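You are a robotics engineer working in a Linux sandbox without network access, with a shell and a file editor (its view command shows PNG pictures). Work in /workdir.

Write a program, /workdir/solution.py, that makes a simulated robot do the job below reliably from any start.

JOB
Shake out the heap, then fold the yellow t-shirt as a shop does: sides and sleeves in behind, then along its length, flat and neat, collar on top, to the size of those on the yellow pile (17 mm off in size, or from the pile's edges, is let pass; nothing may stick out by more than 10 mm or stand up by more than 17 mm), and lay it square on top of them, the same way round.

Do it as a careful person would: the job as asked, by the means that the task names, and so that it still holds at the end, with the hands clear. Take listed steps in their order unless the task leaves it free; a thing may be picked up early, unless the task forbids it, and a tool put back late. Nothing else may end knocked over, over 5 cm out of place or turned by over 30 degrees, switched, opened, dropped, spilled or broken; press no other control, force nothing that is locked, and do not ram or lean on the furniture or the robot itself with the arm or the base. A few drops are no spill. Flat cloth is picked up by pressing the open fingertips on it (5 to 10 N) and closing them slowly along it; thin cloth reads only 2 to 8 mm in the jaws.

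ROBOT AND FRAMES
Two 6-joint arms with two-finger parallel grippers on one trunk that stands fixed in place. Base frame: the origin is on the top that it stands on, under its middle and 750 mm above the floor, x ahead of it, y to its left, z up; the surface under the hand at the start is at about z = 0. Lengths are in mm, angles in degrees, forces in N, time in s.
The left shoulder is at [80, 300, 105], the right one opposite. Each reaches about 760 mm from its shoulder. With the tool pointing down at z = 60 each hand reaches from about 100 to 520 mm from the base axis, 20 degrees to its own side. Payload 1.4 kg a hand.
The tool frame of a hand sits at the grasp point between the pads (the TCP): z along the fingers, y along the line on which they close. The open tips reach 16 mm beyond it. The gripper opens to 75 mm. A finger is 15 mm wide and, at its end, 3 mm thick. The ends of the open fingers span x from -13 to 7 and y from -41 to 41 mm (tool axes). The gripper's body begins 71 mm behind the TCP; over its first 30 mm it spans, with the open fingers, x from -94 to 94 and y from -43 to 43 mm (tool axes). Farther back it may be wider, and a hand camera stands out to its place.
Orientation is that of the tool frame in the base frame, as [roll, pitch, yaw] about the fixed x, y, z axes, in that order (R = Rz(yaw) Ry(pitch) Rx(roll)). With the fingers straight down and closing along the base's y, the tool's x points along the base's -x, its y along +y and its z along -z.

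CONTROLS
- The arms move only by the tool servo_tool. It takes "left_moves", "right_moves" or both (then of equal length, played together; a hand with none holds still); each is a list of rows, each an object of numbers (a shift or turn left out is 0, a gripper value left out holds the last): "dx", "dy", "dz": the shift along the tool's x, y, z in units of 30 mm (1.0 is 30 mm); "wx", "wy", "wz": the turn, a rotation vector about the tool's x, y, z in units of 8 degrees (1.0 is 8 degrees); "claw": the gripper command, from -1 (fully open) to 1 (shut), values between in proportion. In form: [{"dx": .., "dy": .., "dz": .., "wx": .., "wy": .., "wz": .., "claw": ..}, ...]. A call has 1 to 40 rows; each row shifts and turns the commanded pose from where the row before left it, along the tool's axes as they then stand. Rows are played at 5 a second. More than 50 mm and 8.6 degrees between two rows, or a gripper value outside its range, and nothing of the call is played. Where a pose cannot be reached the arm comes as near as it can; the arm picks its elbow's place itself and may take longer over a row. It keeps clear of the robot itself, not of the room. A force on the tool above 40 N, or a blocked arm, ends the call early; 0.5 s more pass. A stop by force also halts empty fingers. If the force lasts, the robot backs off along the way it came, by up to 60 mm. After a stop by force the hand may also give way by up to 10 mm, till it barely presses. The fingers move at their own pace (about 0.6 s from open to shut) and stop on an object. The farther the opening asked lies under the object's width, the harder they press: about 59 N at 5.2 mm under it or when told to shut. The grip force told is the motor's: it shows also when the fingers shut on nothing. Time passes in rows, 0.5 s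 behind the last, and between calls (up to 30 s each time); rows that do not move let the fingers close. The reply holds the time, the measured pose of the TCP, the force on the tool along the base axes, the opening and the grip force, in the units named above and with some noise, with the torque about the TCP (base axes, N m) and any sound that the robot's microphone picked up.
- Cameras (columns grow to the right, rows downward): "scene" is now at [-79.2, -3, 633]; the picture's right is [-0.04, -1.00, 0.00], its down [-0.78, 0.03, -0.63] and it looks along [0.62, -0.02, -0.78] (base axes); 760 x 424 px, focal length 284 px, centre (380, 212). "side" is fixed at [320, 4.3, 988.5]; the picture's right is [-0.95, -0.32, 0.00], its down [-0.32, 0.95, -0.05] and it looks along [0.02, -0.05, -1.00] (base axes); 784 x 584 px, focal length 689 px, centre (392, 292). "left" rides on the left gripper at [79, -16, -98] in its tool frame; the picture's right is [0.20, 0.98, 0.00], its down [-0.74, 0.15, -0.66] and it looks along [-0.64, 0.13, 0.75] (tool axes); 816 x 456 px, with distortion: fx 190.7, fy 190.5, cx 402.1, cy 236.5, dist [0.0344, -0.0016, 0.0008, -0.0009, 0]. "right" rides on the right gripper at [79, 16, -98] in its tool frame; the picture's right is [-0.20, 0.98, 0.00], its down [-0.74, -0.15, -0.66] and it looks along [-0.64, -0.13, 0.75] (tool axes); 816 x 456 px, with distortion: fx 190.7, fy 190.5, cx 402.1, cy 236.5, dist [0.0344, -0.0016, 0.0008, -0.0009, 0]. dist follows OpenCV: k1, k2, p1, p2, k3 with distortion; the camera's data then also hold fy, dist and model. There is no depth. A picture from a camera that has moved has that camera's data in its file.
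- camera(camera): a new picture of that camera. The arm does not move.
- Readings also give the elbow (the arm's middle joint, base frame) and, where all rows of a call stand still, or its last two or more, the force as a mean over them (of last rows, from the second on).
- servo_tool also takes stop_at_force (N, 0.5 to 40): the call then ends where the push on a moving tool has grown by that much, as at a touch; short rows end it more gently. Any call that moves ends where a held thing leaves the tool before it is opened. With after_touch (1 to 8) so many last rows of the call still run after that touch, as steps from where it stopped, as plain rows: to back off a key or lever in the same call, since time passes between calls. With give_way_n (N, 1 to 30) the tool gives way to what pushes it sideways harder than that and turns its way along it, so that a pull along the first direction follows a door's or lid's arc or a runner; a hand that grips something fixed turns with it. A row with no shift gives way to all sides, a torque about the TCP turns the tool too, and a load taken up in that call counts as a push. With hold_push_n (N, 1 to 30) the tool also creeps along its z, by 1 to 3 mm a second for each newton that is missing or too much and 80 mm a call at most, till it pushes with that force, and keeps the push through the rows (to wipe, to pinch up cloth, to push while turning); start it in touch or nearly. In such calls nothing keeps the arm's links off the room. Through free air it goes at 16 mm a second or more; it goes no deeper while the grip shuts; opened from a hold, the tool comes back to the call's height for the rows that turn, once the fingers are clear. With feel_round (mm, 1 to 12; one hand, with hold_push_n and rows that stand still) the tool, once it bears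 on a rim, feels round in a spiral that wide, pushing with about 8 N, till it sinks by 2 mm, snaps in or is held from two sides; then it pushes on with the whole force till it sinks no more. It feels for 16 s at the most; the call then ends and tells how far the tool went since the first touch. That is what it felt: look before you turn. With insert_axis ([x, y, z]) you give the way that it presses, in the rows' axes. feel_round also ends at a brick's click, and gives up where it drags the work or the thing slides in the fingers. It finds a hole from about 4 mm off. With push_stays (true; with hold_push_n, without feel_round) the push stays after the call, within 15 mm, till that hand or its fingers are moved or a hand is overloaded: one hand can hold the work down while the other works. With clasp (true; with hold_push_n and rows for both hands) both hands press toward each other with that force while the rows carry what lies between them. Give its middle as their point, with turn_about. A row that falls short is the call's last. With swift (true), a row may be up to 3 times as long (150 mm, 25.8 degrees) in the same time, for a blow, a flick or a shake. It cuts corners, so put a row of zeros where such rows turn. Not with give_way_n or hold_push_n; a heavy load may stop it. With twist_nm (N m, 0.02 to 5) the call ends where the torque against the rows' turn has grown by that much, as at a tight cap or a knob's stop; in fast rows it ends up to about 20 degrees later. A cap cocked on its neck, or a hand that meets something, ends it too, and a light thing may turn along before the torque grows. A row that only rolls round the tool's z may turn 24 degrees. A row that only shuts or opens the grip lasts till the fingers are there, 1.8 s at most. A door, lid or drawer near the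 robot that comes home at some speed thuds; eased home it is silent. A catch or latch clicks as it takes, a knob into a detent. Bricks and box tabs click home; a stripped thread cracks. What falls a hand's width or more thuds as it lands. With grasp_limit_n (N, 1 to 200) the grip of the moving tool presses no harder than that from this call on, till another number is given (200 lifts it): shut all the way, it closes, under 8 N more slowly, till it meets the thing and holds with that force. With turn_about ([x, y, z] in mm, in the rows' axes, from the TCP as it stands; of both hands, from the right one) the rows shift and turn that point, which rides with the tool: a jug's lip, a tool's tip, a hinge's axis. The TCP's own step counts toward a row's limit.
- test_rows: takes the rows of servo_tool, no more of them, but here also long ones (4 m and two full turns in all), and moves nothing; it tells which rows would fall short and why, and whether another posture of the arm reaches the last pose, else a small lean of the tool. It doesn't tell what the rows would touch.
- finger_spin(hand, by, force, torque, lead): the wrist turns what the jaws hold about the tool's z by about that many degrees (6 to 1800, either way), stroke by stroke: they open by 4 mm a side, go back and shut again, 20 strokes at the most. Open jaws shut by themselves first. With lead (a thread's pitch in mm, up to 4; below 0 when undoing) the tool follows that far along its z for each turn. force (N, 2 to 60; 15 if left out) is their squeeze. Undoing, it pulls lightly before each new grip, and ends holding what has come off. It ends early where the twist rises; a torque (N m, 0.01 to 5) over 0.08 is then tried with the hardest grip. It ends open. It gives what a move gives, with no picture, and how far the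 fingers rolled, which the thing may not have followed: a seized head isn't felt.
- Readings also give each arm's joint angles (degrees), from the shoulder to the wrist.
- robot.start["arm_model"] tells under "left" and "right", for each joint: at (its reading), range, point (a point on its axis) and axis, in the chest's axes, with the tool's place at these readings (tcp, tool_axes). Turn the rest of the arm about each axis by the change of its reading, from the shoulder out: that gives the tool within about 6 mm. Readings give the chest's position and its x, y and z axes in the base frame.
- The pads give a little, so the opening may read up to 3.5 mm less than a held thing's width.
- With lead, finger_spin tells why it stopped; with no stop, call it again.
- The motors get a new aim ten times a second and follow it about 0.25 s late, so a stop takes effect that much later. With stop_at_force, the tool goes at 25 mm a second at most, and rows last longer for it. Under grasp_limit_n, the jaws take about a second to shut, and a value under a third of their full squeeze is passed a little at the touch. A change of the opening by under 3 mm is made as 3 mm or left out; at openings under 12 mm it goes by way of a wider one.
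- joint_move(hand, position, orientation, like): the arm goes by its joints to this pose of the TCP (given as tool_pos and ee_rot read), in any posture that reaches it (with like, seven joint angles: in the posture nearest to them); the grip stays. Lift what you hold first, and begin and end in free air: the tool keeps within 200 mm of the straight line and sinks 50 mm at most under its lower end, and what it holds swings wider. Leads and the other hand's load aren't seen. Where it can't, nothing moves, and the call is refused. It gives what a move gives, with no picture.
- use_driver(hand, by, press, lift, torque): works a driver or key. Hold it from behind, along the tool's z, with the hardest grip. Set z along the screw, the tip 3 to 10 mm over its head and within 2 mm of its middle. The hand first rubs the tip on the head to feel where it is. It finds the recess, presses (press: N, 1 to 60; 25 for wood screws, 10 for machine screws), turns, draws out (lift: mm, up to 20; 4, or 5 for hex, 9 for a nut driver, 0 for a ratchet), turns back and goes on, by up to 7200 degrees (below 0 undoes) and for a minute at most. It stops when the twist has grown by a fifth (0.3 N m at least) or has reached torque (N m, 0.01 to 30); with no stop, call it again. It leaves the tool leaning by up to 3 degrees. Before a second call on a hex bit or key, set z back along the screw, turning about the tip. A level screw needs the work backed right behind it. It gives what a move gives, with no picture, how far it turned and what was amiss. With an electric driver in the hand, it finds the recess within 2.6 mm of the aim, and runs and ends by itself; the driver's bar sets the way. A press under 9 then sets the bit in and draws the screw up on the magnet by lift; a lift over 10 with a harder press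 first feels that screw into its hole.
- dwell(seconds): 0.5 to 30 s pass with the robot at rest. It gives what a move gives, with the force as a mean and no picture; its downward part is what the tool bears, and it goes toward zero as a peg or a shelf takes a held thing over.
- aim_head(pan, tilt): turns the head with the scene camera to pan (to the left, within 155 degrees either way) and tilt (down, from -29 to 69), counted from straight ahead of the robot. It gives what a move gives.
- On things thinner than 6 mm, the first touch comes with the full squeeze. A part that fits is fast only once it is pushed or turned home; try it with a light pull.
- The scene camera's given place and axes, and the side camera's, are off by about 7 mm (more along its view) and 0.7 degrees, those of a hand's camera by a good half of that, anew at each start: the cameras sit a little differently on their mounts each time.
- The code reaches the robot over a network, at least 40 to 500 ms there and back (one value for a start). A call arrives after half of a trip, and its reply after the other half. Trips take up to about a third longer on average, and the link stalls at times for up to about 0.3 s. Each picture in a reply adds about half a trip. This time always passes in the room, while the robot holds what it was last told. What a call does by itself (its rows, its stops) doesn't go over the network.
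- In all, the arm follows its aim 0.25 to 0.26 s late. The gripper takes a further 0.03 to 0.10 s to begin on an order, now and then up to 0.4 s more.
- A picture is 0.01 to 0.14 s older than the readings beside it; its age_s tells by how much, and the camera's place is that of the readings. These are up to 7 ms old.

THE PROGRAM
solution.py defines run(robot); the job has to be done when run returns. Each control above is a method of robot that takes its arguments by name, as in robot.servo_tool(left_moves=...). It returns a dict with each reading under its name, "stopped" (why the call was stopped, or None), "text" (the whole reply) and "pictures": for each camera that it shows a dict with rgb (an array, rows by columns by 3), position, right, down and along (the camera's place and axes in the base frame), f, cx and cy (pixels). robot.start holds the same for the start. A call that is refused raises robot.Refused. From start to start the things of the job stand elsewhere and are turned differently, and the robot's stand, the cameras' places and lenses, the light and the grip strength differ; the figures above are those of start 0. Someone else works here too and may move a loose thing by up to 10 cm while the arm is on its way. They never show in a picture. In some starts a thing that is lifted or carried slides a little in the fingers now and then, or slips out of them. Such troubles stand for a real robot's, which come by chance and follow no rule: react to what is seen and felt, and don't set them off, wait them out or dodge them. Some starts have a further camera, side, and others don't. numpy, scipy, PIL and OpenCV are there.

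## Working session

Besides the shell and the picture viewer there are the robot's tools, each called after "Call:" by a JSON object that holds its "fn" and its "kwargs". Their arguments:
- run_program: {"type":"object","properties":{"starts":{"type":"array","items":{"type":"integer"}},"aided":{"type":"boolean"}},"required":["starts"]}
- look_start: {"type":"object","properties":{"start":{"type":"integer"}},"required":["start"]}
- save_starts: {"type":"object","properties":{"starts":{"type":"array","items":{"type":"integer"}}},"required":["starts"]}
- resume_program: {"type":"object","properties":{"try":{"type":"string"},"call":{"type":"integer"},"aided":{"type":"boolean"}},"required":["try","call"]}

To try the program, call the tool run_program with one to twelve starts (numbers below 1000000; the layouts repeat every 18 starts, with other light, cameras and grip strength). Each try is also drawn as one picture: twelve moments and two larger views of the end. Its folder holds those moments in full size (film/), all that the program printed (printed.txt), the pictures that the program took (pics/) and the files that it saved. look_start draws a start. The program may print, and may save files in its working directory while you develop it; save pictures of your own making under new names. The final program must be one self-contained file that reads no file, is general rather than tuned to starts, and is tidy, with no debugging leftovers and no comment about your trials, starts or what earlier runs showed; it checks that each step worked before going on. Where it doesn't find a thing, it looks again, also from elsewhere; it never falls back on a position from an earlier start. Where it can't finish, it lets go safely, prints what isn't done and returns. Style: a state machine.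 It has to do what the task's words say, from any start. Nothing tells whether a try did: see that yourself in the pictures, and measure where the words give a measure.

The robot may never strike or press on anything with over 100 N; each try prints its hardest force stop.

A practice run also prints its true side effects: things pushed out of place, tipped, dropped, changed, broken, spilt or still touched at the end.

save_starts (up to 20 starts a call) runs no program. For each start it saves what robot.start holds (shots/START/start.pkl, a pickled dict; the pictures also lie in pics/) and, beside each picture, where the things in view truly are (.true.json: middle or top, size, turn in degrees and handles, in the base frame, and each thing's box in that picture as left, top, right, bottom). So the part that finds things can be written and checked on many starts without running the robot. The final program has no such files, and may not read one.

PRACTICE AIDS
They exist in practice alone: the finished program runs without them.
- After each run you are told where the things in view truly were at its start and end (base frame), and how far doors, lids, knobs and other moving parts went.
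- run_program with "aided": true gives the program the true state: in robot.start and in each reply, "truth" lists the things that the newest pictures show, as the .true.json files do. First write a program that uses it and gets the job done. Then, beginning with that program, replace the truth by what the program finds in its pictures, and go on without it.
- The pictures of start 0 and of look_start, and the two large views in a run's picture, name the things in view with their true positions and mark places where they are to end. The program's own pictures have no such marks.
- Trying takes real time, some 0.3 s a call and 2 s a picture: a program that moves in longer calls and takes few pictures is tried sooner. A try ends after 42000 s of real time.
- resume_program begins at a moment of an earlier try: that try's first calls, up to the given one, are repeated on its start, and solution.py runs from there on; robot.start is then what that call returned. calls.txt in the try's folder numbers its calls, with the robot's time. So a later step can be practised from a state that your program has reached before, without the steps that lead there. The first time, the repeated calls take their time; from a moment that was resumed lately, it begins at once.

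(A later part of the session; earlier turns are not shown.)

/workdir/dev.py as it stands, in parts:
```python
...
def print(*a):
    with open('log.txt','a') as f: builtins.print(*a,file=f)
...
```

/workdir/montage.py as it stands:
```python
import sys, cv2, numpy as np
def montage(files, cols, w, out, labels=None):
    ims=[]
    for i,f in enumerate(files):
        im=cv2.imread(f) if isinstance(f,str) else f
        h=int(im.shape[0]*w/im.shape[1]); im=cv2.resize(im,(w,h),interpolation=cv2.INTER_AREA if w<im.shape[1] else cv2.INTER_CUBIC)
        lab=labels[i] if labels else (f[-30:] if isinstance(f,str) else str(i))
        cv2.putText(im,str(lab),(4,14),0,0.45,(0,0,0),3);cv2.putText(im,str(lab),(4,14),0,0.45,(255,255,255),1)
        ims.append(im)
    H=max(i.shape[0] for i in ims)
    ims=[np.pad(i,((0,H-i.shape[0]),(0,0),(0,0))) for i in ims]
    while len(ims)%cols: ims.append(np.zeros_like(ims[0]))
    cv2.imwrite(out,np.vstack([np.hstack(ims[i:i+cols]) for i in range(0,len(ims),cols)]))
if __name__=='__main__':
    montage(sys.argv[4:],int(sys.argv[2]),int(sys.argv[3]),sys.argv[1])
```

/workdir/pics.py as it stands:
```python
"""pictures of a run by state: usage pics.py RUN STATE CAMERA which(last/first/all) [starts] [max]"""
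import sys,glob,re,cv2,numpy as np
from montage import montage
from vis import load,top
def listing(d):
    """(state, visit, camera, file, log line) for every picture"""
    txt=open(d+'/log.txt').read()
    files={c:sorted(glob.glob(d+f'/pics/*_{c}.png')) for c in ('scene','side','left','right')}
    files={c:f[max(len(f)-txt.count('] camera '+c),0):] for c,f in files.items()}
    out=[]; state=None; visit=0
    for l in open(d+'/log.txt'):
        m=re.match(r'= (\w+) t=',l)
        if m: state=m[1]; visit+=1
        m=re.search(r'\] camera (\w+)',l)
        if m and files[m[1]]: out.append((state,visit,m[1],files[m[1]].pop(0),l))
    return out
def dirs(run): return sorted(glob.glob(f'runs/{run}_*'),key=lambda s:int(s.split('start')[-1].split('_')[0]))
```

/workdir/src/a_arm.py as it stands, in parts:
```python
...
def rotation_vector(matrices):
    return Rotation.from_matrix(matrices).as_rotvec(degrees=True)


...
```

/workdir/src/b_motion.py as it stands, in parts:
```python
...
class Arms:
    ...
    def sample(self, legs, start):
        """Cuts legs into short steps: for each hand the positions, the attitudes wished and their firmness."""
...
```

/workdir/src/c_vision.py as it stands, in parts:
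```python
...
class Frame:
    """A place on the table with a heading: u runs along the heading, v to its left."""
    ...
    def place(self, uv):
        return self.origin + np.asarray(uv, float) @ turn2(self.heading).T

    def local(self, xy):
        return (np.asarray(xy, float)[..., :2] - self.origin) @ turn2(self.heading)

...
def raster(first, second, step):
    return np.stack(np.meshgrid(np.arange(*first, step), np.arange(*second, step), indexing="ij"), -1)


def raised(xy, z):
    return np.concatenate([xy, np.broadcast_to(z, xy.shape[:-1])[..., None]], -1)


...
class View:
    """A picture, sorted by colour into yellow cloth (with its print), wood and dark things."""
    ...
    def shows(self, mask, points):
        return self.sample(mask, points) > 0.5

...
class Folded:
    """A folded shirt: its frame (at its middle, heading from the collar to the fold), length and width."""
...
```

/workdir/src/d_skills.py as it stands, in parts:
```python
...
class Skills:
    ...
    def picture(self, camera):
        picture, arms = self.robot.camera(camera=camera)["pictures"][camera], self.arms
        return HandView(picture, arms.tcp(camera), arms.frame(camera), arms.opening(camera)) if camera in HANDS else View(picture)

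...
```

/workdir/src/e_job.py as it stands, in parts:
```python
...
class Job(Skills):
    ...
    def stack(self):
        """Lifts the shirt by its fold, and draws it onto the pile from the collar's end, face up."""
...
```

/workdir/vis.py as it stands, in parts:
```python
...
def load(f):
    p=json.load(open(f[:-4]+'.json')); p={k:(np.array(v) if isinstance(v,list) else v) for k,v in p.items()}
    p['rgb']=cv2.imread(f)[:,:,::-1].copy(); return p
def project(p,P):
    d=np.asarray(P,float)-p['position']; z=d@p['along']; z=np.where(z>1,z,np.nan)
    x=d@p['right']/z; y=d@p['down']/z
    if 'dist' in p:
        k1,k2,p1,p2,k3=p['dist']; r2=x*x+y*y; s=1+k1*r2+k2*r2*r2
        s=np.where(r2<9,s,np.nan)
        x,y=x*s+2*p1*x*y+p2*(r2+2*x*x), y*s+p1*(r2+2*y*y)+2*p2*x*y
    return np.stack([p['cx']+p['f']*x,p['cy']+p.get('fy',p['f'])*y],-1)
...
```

View /workdir/v/a.png

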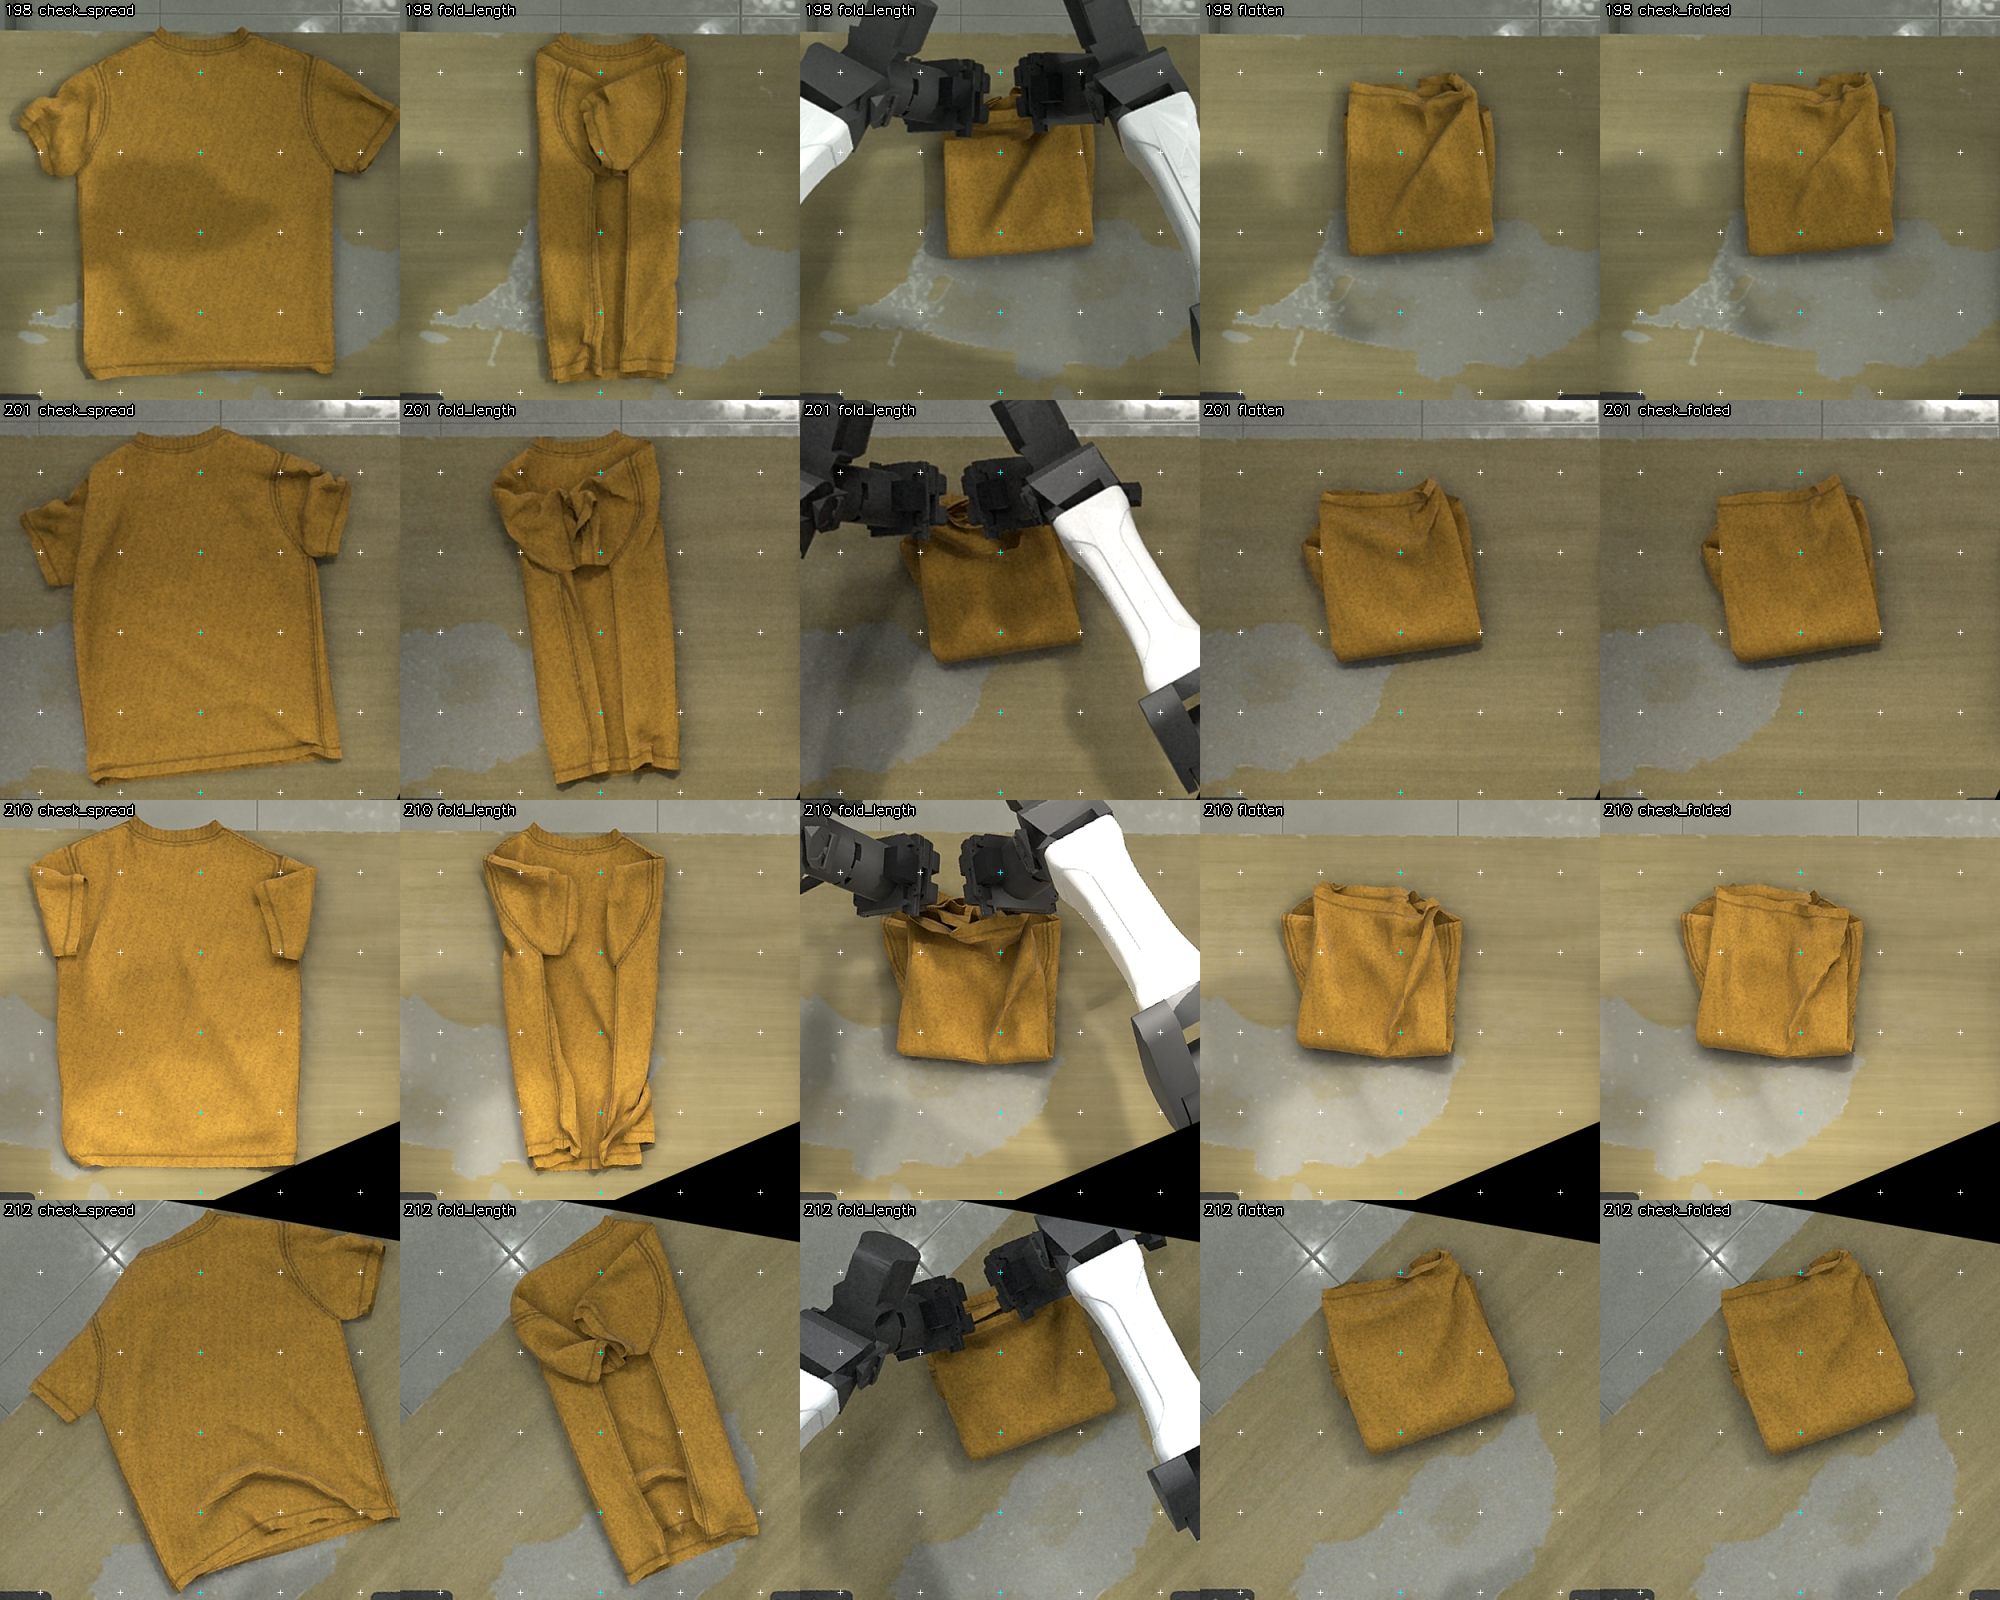

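```bash
cd /workdir; cat > /tmp/cs.py <<'EOF'
import sys; sys.path.insert(0,'/workdir')
from pics import *
import json
for _f in sorted(glob.glob('/workdir/src/[a-c]_*.py')): exec(open(_f).read())
ims=[];lab=[]
for d in dirs(sys.argv[1]):
    n=d.split('start')[-1]
    if len(sys.argv)>2 and n not in sys.argv[2].split(','): continue
    A=listing(d); f=lambda st,c:[e[3] for e in A if e[0]==st and e[2]==c]
    if not f('check_stack','right'): continue
    L=open(d+'/log.txt').read().split('\n'); i=[k for k,l in enumerate(L) if l.startswith('= check_stack')][0]
    T=[json.loads(x.split('TRUTH ')[1]) for x in L[i:i+7] if 'TRUTH' in x]
    s=T[0]; p=max([t for t in T if t['name'].startswith('folded')],key=lambda t:t['centre'][2]); tp=Frame(p['centre'],p['yaw']-90)
    lo=min([t for t in T if t['name'].startswith('folded')],key=lambda t:t['centre'][2]); lo=Frame(lo['centre'],lo['yaw']-90)
    vb=View(load(f('sight_pile','right')[0])); vs=View(load(f('check_stack','right')[0]))
    bare=Folded(vb,tp,(PILE_TOP-13,)); fr=bare.frame
    g=raster((-150,150),(-130,130),0.6)[::-1,::-1]
    px=lambda uv:(int((130-uv[1])/.6),int((150-uv[0])/.6))
    print(n,'camera at',np.round(fr.local(vs.position)),round(vs.position[2]),'moved',np.round(vs.position-vb.position,1),'turn',np.round(rotation_vector(vs.axes.T@vb.axes),2),'lower',np.round(tp.local(lo.origin)),lo.heading-tp.heading,'bare-true',np.round(tp.local(fr.origin)),round(fr.heading-tp.heading,1))
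    for v,z in ((vb,PILE_TOP-13),(vs,PILE_TOP+12)):
        P=raised(fr.place(g),z); im=np.clip(np.stack([v.sample(v.picture['rgb'][...,k],P) for k in (2,1,0)],-1)*1.25,0,255).astype(np.uint8).copy()
        c,_=cv2.findContours(v.shows(v.cloth,P).astype(np.uint8),cv2.RETR_EXTERNAL,cv2.CHAIN_APPROX_NONE); cv2.drawContours(im,c,-1,(0,255,0),1)
        cv2.rectangle(im,px((114.5,94.5)),px((-114.5,-94.5)),(255,255,255),1)
        if v is vs:
            for q in list(tp.local(np.array(s['corners'])))+[tp.local(np.array(s['neck']))]: cv2.circle(im,px(q),4,(255,0,255),-1)
        ims.append(im); lab.append(n)
montage(ims,4,433,'v/a.png',lab)
EOF
python /tmp/cs.py 065
```

```text
198 camera at [4. 3.] 391 moved [-0.3  1.1 -0.2] turn [-0.2   0.08  0.38] lower [-1.  8.] -1.0 bare-true [ 7. -8.] 2.8
199 camera at [ 9. -6.] 393 moved [-1.6 -0.1  0. ] turn [ 0.09  0.22 -0.03] lower [-1.  5.] -2.0 bare-true [-3.  3.] 0.0
200 camera at [-7. -9.] 390 moved [1.1 2.2 2.2] turn [-0.11  0.04  0.28] lower [-3.  5.] -2.0 bare-true [-1.  6.] 0.0
201 camera at [-10.  -4.] 391 moved [-0.5 -0.1  0. ] turn [-0.13  0.21  0.21] lower [-1.  4.] -1.0 bare-true [14.  5.] 1.4
210 camera at [18. -1.] 388 moved [-1.   2.1  1.1] turn [0.02 0.17 0.23] lower [-2.  7.] -2.0 bare-true [-10.   8.] 1.4
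213 camera at [-19.  14.] 391 moved [-1.7  2.3  0.7] turn [-0.11 -0.13  0.31] lower [-2.  7.] -2.0 bare-true [12. -1.] 1.4
```

View /workdir/v/a.png

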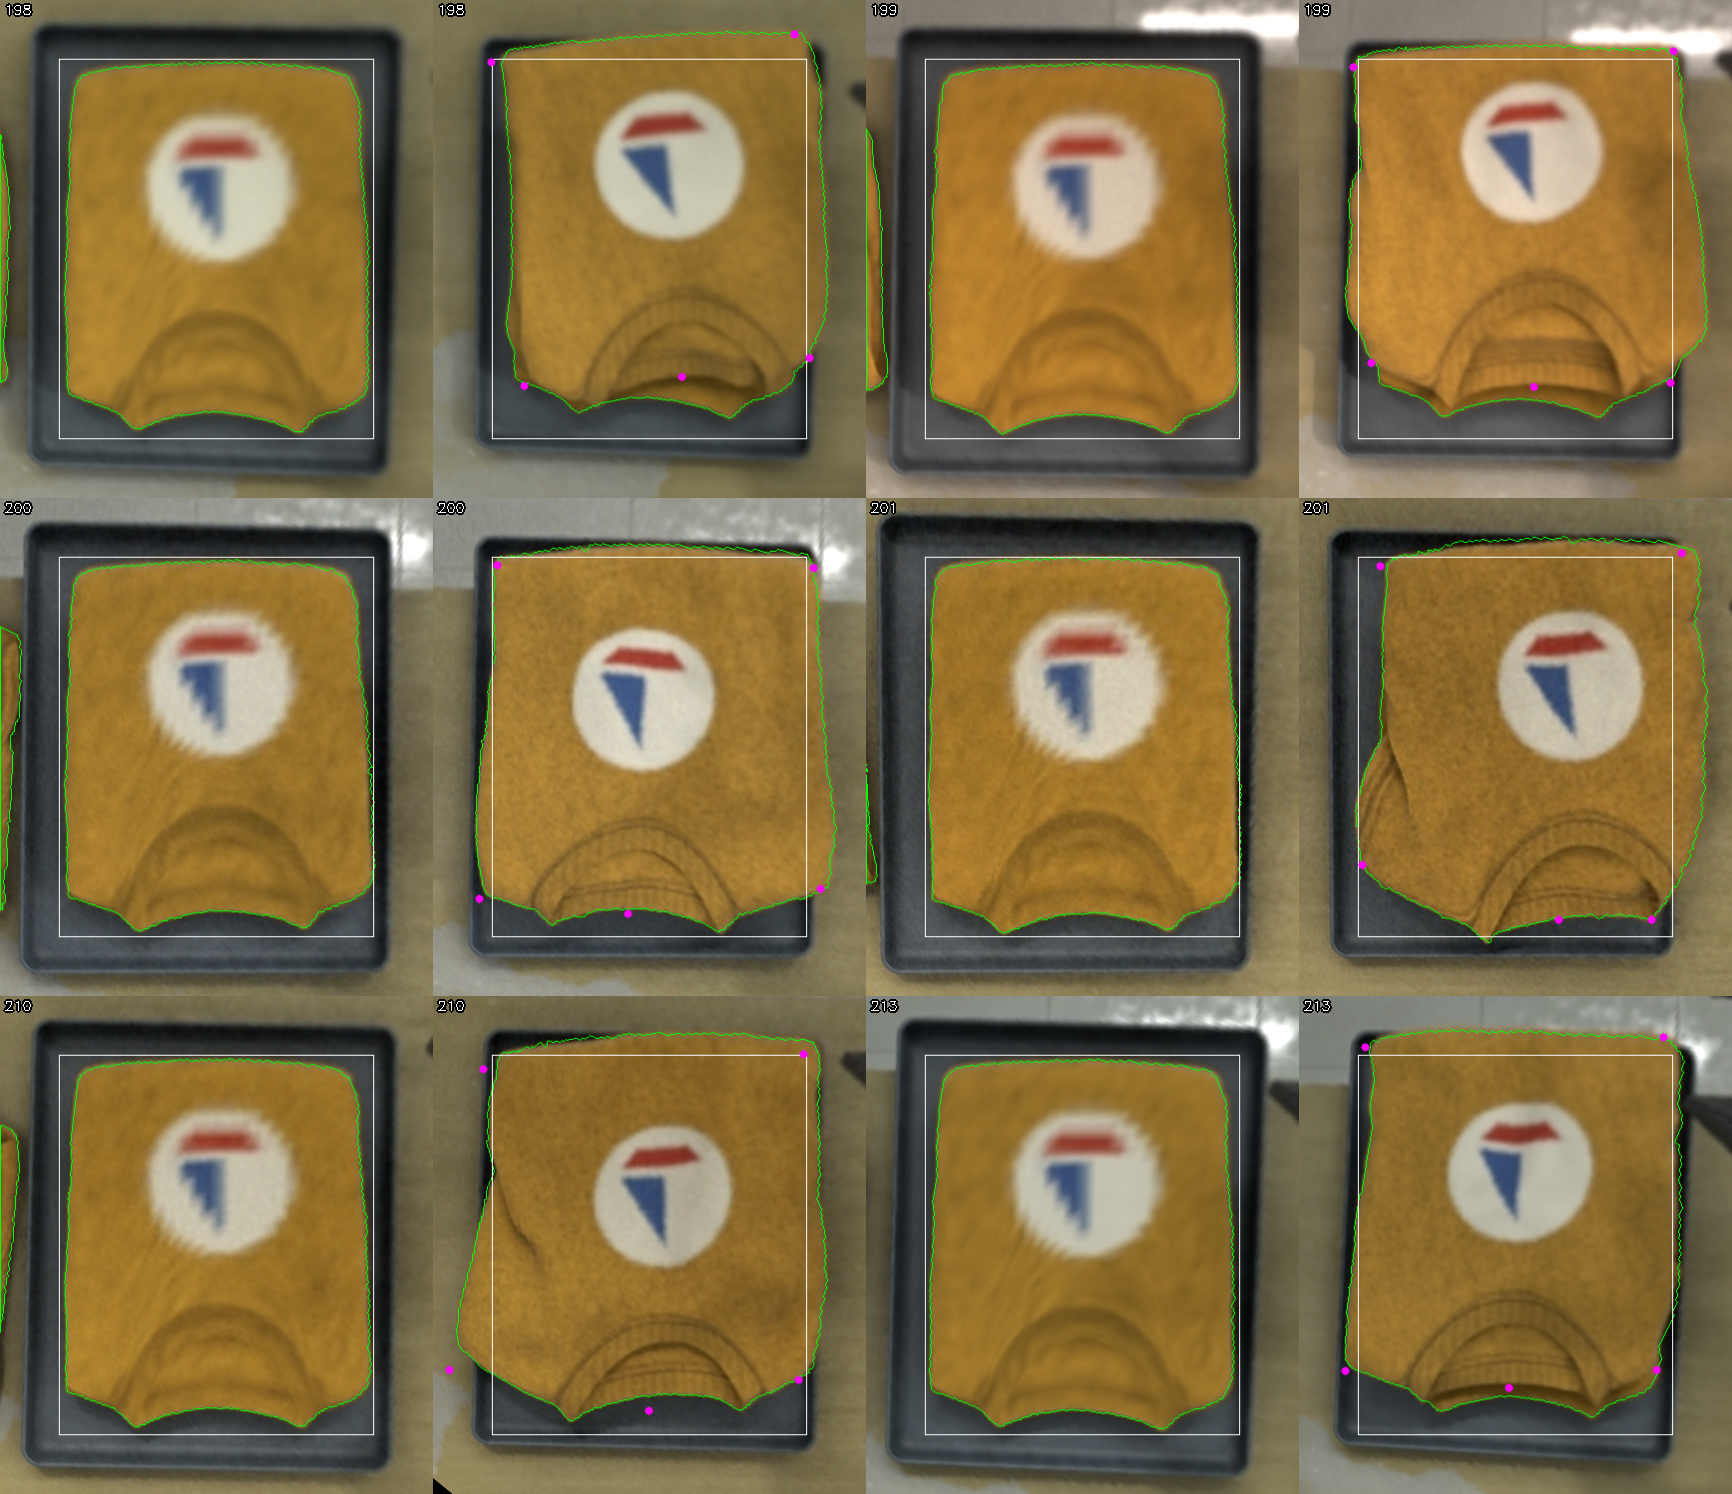

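```bash
cd /workdir; n=$(grep -n "= fetch_tray" runs/065_start212/log.txt | head -1 | cut -d: -f1); sed -n "$n,+75p" runs/065_start212/log.txt | cut -c1-230; tail -22 runs/065_start212/log.txt | cut -c1-230; cat > /tmp/g.py <<'EOF'
import sys; sys.path.insert(0,'/workdir')
from pics import *
d='runs/'+sys.argv[1].replace('_','_start'); A=listing(d)
S=[e for e in A if e[0] in sys.argv[2].split(',') and e[2] in sys.argv[3].split(',')]
S=S[eval('slice(%s)'%sys.argv[4])] if len(sys.argv)>4 else S
montage([e[3] for e in S],3,660,'v/a.png',[e[0]+e[4][:6] for e in S])
EOF
python /tmp/g.py 065_212 fetch_tray,sight_pile scene 0,9
```

```text
= fetch_tray t=471.3 #227
 #228 [5483s t=474.0]    | l5 [276,321,396] e[6,1,-4] a[62,6,5] F[0,0,-3] g22.4/0 | r5 [272,-319,396] e[2,1,-4] a[62,-6,-5] F[-1,2,-1] g44.1/0
 #229 [5484s t=475.7] aim_head  
 #230 [5484s t=] camera scene  [[504,4,8],[485,70,14],[336,14,23],[384,23,14]] n[473,30,2] open 0.29 top 39.0
 #231 [5485s t=477.5] aim_head  
 #232 [5486s t=] camera scene  [[504,4,8],[485,70,14],[336,14,23],[384,23,14]] n[473,30,2] open 0.29 top 39.0
 #233 [5487s t=479.7] aim_head  
 #234 [5488s t=] camera scene  [[504,4,8],[485,70,14],[336,14,23],[384,23,14]] n[473,30,2] open 0.29 top 39.0
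 #235 [5490s t=483.4]    | r12 [472,-548,72] e[2,1,2] a[31,30,23] F[-7,6,-2] g21.1/0
 #236 [5491s t=] camera right 
 #237 [5492s t=485.4]    | r4 [467,-539,24] e[1,1,-1] a[26,28,23] F[2,-3,1] g21.1/0
 #238 [5493s t=486.5]    | r2 [466,-537,22] e[3,-2,-3] a[26,28,23] F[4,-5,0] g8.1/20
 #239 [5497s t=489.3]    | r10 [449,-383,22] e[17,-11,-4] a[1,17,15] F[-2,0,-1] g4.4/28
 #240 [5499s t=490.5]    | r2 [435,-370,22] e[19,-10,-4] a[-4,15,15] F[5,-2,0] g4.4/28
 #241 [5501s t=492.3]    | r5 [439,-392,148] e[1,-1,-2] a[15,21,15] F[-5,3,-3] g16.4/0
= fetch_tray t=492.3 #241
 #242 [5502s t=494.7]    | l7 [276,321,398] e[6,1,-2] a[62,6,5] F[0,-2,-1] g22.4/0 | r7 [273,-318,400] e[3,2,0] a[62,-6,-5] F[-1,2,2] g16.4/0
 #243 [5503s t=496.3] aim_head  
 #244 [5504s t=] camera scene  [[504,4,8],[485,70,14],[336,14,23],[384,23,14]] n[473,30,2] open 0.29 top 39.0
= sight_pile t=496.3 #244
 #245 [5505s t=497.8]    | l1 [276,321,398] e[6,1,-2] a[62,6,5] F[1,-1,0] g22.4/0 | r1 [273,-318,400] e[3,2,0] a[62,-6,-5] F[0,-1,-1] g16.4/0
 #246 [5506s t=499.1] aim_head  
 #247 [5506s t=] camera scene  [[504,4,8],[485,70,14],[336,14,23],[384,23,14]] n[473,30,2] open 0.29 top 39.0
 #248 [5509s t=502.9]    | r13 [447,-305,284] e[1,-1,2] a[29,22,-70] F[-2,1,-3] g19.4/0
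 #249 [5510s t=] camera right 
 #250 [5514s t=508.9]    | r23 [420,-309,137] e[2,1,0] a[32,21,112] F[4,0,2] g0.0/46
 #251 [5516s t=510.9]    | r6 [423,-309,61] e[5,1,7] a[32,21,112] F[-1,0,4] g0.0/46
 #252 [5516s t=] camera scene  [[504,4,8],[485,70,14],[336,14,23],[384,23,14]] n[473,30,2] open 0.29 top 39.0
 #253 [5519s t=512.5]    | r2 [420,-310,124] e[2,0,1] a[37,21,112] F[0,0,-2] g0.0/46
=   felt right [92, 4] -1 seen [-63, -29]
 #254 [5520s t=513.9]    | r3 [512,-307,140] e[2,0,4] a[32,21,112] F[-5,2,-2] g0.0/46
 #255 [5522s t=515.8]    | r6 [514,-306,60] e[4,0,8] a[32,21,112] F[1,-1,2] g0.0/46
 #256 [5523s t=] camera scene  [[504,4,8],[485,70,14],[336,14,23],[384,23,14]] n[473,30,2] open 0.29 top 39.0
 #257 [5524s t=517.4]    | r2 [511,-307,119] e[1,0,-3] a[32,21,112] F[0,0,-2] g0.0/46
=   felt right [81, 5] -1 seen [35, -61]
 #258 [5525s t=518.4]    | r1 [501,-306,132] e[2,-1,-3] a[32,21,112] F[-1,0,0] g0.0/46
 #259 [5527s t=520.4]    | r6 [506,-307,63] e[7,-1,11] a[32,21,112] F[-3,1,3] g0.0/46
 #260 [5528s t=] camera scene  [[504,4,8],[485,70,14],[336,14,23],[384,23,14]] n[473,30,2] open 0.29 top 39.0
 #261 [5530s t=522.1]    | r2 [499,-305,121] e[0,0,-1] a[32,21,112] F[0,-1,-1] g0.0/46
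=   felt right [83, 2] 2 seen [26, -56]
 #262 [5532s t=525.7]    | r14 [332,-318,229] e[2,2,-1] a[26,-2,-4] F[3,1,4] g0.0/46
 #263 [5535s t=529.5]    | l14 [383,-210,137] e[0,2,-1] a[24,-39,-82] F[-5,10,-3] g0.0/46
 #264 [5536s t=531.4]    | l6 [382,-212,59] e[-1,0,4] a[21,-35,-74] F[0,-1,1] g0.0/46
 #265 [5537s t=532.4]    | l1 [382,-212,55] e[-1,0,3] a[21,-35,-74] F[0,0,2] g0.0/46
 #266 [5538s t=533.4]    | l1 [382,-212,52] e[-1,0,5] a[21,-35,-74] F[2,-4,3] g0.0/46
 #267 [5539s t=534.4]    | l1 [383,-213,51] e[1,-1,7] a[21,-35,-74] F[1,0,1] g0.0/46
 #268 [5540s t=] camera scene  [[504,4,8],[485,70,14],[336,14,23],[384,23,14]] n[473,30,2] open 0.29 top 39.0
 #269 [5541s t=535.9]    | l2 [384,-213,104] e[1,-1,-9] a[23,-37,-74] F[-2,3,-2] g0.0/46
=   felt left [-20, 88] -12 seen [2, -44]
 #270 [5542s t=537.1]    | l2 [363,-128,118] e[0,-4,-7] a[21,-35,-74] F[-1,3,-3] g0.0/45
 #271 [5544s t=539.1]    | l6 [364,-124,46] e[1,0,3] a[21,-35,-74] F[1,0,1] g0.0/46
 #272 [5544s t=540.1]    | l1 [363,-123,41] e[0,1,4] a[21,-35,-74] F[0,-1,1] g0.0/46
 #273 [5545s t=541.1]    | l1 [361,-124,35] e[-1,1,2] a[21,-35,-74] F[-2,4,-1] g0.0/46
 #274 [5546s t=542.0]    | l1 [363,-124,30] e[0,0,3] a[21,-35,-74] F[0,0,1] g0.0/46
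= TROUBLE Trouble the fingertips do not meet the table | line ['feel_pile', 'press']
 #275 [5547s t=543.6]    | l3 [362,-123,86] e[0,1,-6] a[21,-35,-74] F[0,1,-2] g30.0/0 | r3 [330,-319,298] e[0,1,3] a[34,-2,-4] F[-2,1,-4] g30.0/0
 #276 [5549s t=546.6]    | l11 [332,321,227] e[2,1,-3] a[26,2,4] F[2,0,0] g30.0/0 | r11 [332,-320,231] e[2,0,1] a[26,-2,-4] F[0,0,1] g30.0/0
= sight_pile t=546.6 #276
 #277 [5550s t=548.4]    | l5 [268,322,397] e[-2,2,-3] a[62,6,5] F[1,0,-3] g30.0/0 | r5 [274,-321,399] e[4,-1,-1] a[62,-6,-5] F[1,0,-2] g30.0/0
 #278 [5551s t=] camera scene  [[504,4,8],[485,70,14],[336,14,23],[384,23,14]] n[473,30,2] open 0.29 top 39.0
 #279 [5553s t=552.2]    | r13 [452,-304,282] e[0,0,-1] a[31,22,-70] F[-1,1,-1] g21.1/0
 #280 [5554s t=] camera right 
 #281 [5558s t=558.1]    | r23 [425,-312,136] e[2,0,1] a[35,21,111] F[1,2,0] g0.0/46
 #282 [5560s t=560.1]    | r6 [428,-311,62] e[5,1,9] a[35,21,111] F[-1,-1,4] g0.0/46
 #283 [5561s t=] camera scene  [[504,4,8],[485,70,14],[336,14,23],[384,23,14]] n[473,30,2] open 0.29 top 39.0
 #284 [5563s t=561.7]    | r2 [423,-311,120] e[0,1,-3] a[35,21,111] F[-2,0,-3] g0.0/46
=   felt right [98, 11] 1 seen [-70, -35]
 #285 [5564s t=563.1]    | r3 [522,-301,140] e[0,-1,3] a[35,21,111] F[-5,0,-1] g0.0/47
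 #286 [5565s t=565.1]    | r6 [523,-301,58] e[2,-1,4] a[35,21,111] F[-2,1,-1] g0.0/46
 #287 [5566s t=566.0]    | r1 [524,-300,55] e[3,0,6] a[35,21,111] F[0,0,1] g0.0/46
 #288 [5567s t=] camera scene  [[504,4,8],[485,70,14],[336,14,23],[384,23,14]] n[473,30,2] open 0.29 top 39.0
 #289 [5569s t=567.6]    | r2 [523,-301,119] e[2,-1,0] a[35,21,111] F[-1,0,-1] g0.0/47
=   felt right [96, 8] -5 seen [27, -54]
 #290 [5571s t=571.2]    | r14 [333,-318,230] e[3,2,0] a[26,-2,-4] F[3,1,3] g0.0/46
 #291 [5574s t=575.5]    | l14 [389,-210,141] e[1,4,4] a[24,-39,-82] F[0,0,1] g0.0/46
 #292 [5575s t=577.5]    | l6 [387,-213,60] e[-1,1,5] a[23,-37,-74] F[1,-2,1] g0.0/46
 #322 [5617s t=626.3]    | l1 [392,-214,50] e[1,-1,7] a[22,-37,-75] F[-2,3,0] g0.0/46
 #323 [5618s t=] camera scene  [[504,4,8],[485,70,14],[336,14,23],[384,23,14]] n[473,30,2] open 0.29 top 39.0
 #324 [5620s t=628.0]    | l2 [391,-212,108] e[0,1,-4] a[24,-39,-75] F[5,-8,1] g0.0/46
=   felt left [-18, 80] -13 seen [4, -37]
 #325 [5621s t=629.2]    | l2 [377,-134,124] e[3,-1,-1] a[22,-37,-75] F[3,-5,2] g0.0/46
 #326 [5622s t=631.1]    | l6 [375,-133,45] e[1,0,3] a[22,-37,-75] F[-1,0,2] g0.0/46
 #327 [5623s t=632.1]    | l1 [375,-133,41] e[1,0,4] a[22,-37,-75] F[-1,0,1] g0.0/46
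 #328 [5624s t=633.1]    | l1 [375,-132,36] e[2,2,2] a[22,-37,-75] F[-3,3,0] g0.0/46
 #329 [5626s t=634.1]    | l1 [375,-133,31] e[1,0,4] a[22,-37,-75] F[1,-1,1] g0.0/46
= TROUBLE Trouble the fingertips do not meet the table | line ['feel_pile', 'press']
 #330 [5632s t=635.7]    | l3 [374,-132,90] e[0,1,-3] a[22,-37,-75] F[-1,1,-1] g30.0/0 | r3 [331,-318,296] e[1,2,1] a[34,-2,-4] F[-2,0,-3] g30.0/0
 #331 [5634s t=638.7]    | l11 [329,324,228] e[-1,4,-2] a[26,2,4] F[2,0,3] g30.0/0 | r11 [331,-319,230] e[1,1,0] a[26,-2,-4] F[1,0,1] g30.0/0
= clear_pile t=638.7 #331
 #332 [5636s t=640.4]    | l5 [272,325,398] e[2,5,-2] a[62,6,5] F[0,-2,0] g30.0/0 | r5 [271,-320,401] e[1,0,1] a[62,-6,-5] F[1,1,-3] g30.0/0
 #333 [5636s t=642.0] aim_head  
 #334 [5637s t=] camera scene  [[504,4,8],[485,70,14],[336,14,23],[384,23,14]] n[473,30,2] open 0.29 top 39.0
= TROUBLE Blocked no clear way for the arm | line ['grab', 'move']
 #335 [5638s t=644.1]    | l3 [270,323,464] e[0,3,-1] a[69,7,5] F[-1,-3,3] g30.0/0 | r3 [272,-319,468] e[2,1,3] a[69,-7,-5] F[0,1,-4] g30.0/0
 #336 [5640s t=646.0]    | l6 [332,323,231] e[2,3,1] a[26,2,4] F[2,-1,3] g30.0/0 | r6 [333,-322,229] e[3,-2,-1] a[26,-2,-4] F[0,0,2] g30.0/0
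= clear_pile t=646.0 #336
= STOP
= END t=646.0 real 5640
```

View /workdir/v/a.png

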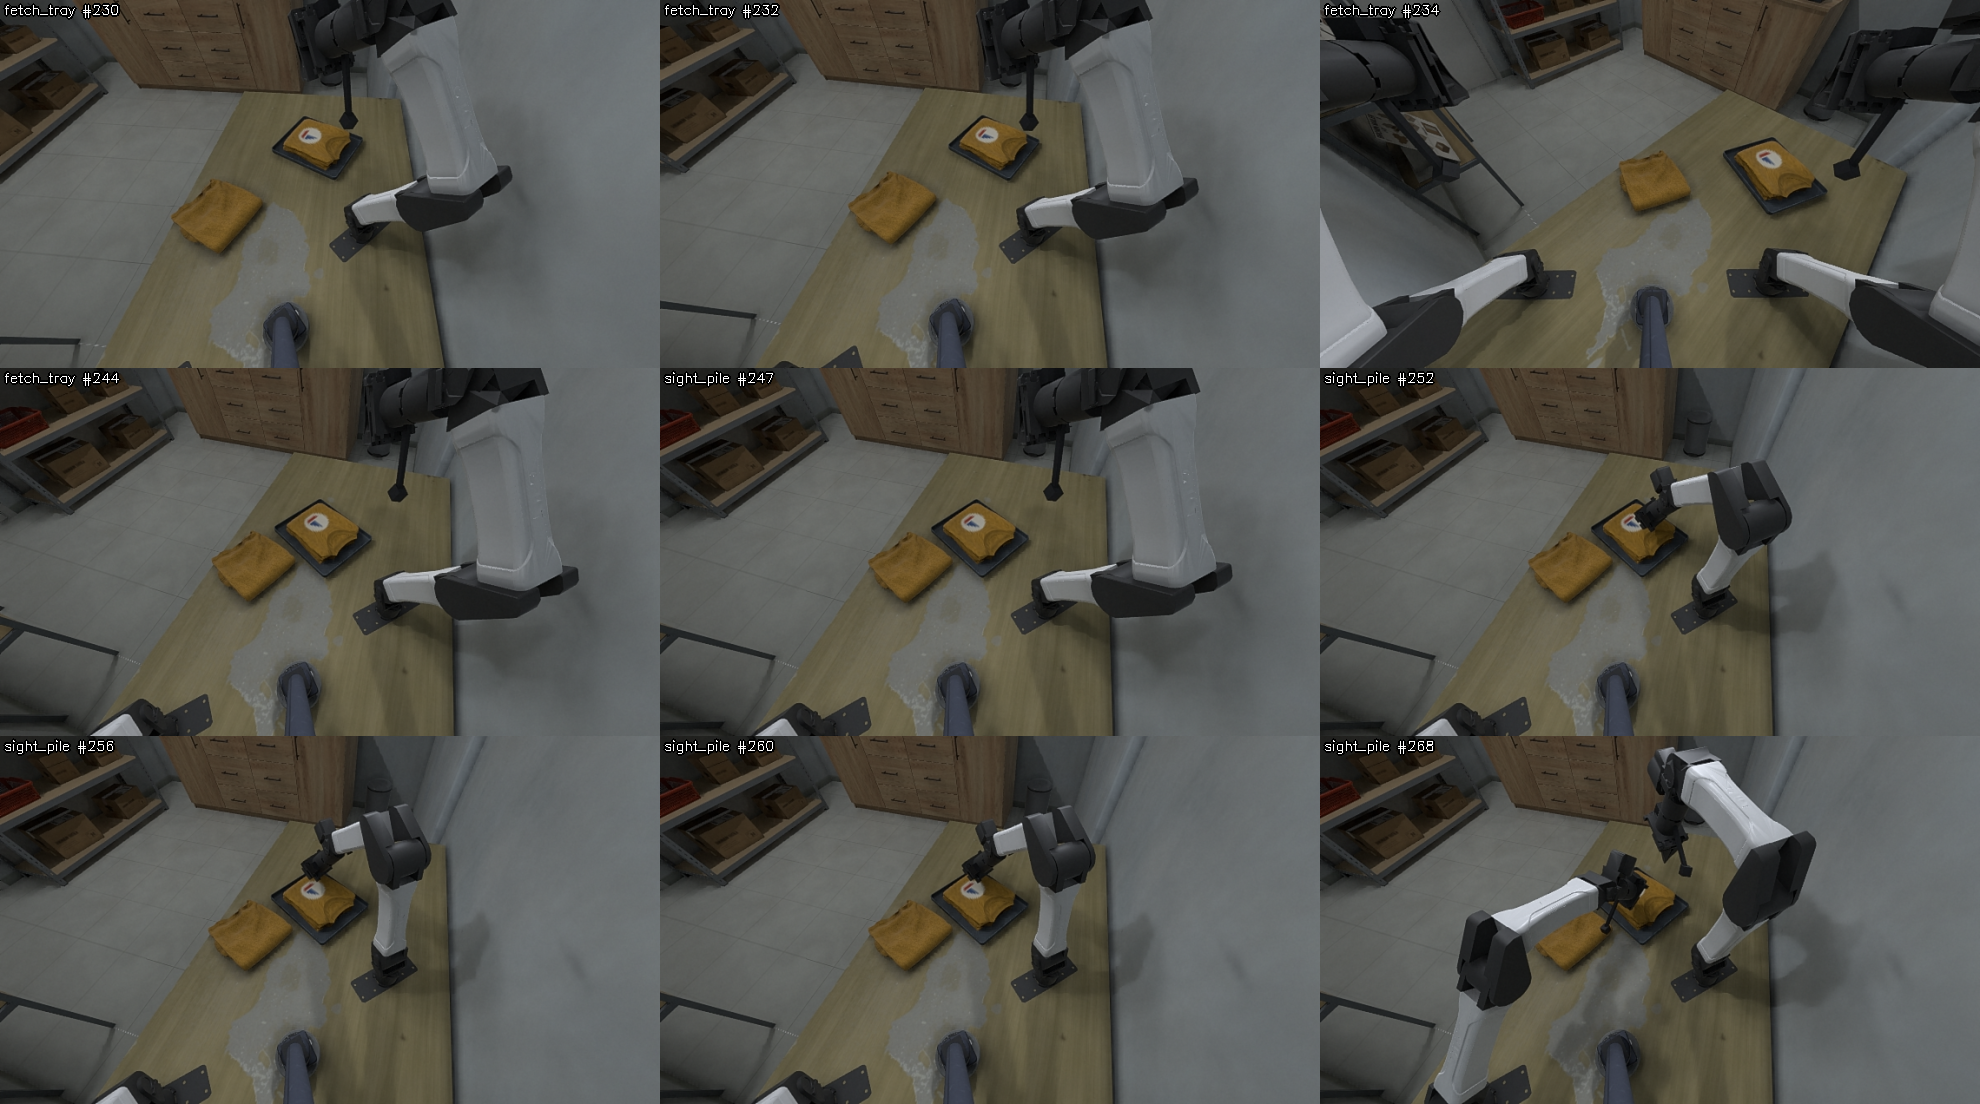

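```bash
cd /workdir; cat > /tmp/tipv.py <<'EOF'
import sys; sys.path.insert(0,'/workdir')
from pics import *
from vis import project
ims=[];lab=[]
for d in dirs(sys.argv[1]):
    n=d.split('start')[-1]
    if len(sys.argv)>2 and n not in sys.argv[2].split(','): continue
    L=open(d+'/log.txt').read().split('\n'); seen=set()
    for e in listing(d):
        if e[0]!='sight_pile' or e[2]!='scene': continue
        i=L.index(e[4].rstrip('\n')); m=re.findall(r'\| ([lr])\d+ (\[.*?\])',L[i-1])
        if len(m)!=1 or eval(m[0][1])[2]>80 or m[0][0] in seen: continue
        seen.add(m[0][0]); p=load(e[3]); q=np.array(eval(m[0][1]),float); c=project(p,q).round().astype(int)
        im=cv2.resize(p['rgb'][c[1]-35:c[1]+35,c[0]-40:c[0]+40,::-1],None,fx=5,fy=5,interpolation=cv2.INTER_CUBIC); im=np.clip(255*(im/255.)**0.6,0,255).astype(np.uint8)
        cv2.circle(im,(200,175),3,(255,0,255),-1); ims.append(im); lab.append(n+' '+[x for x in L[i:i+4] if 'felt' in x][0][9:])
montage(ims,4,400,'v/a.png',lab)
EOF
python /tmp/tipv.py 065
```

```text
(no output)
```

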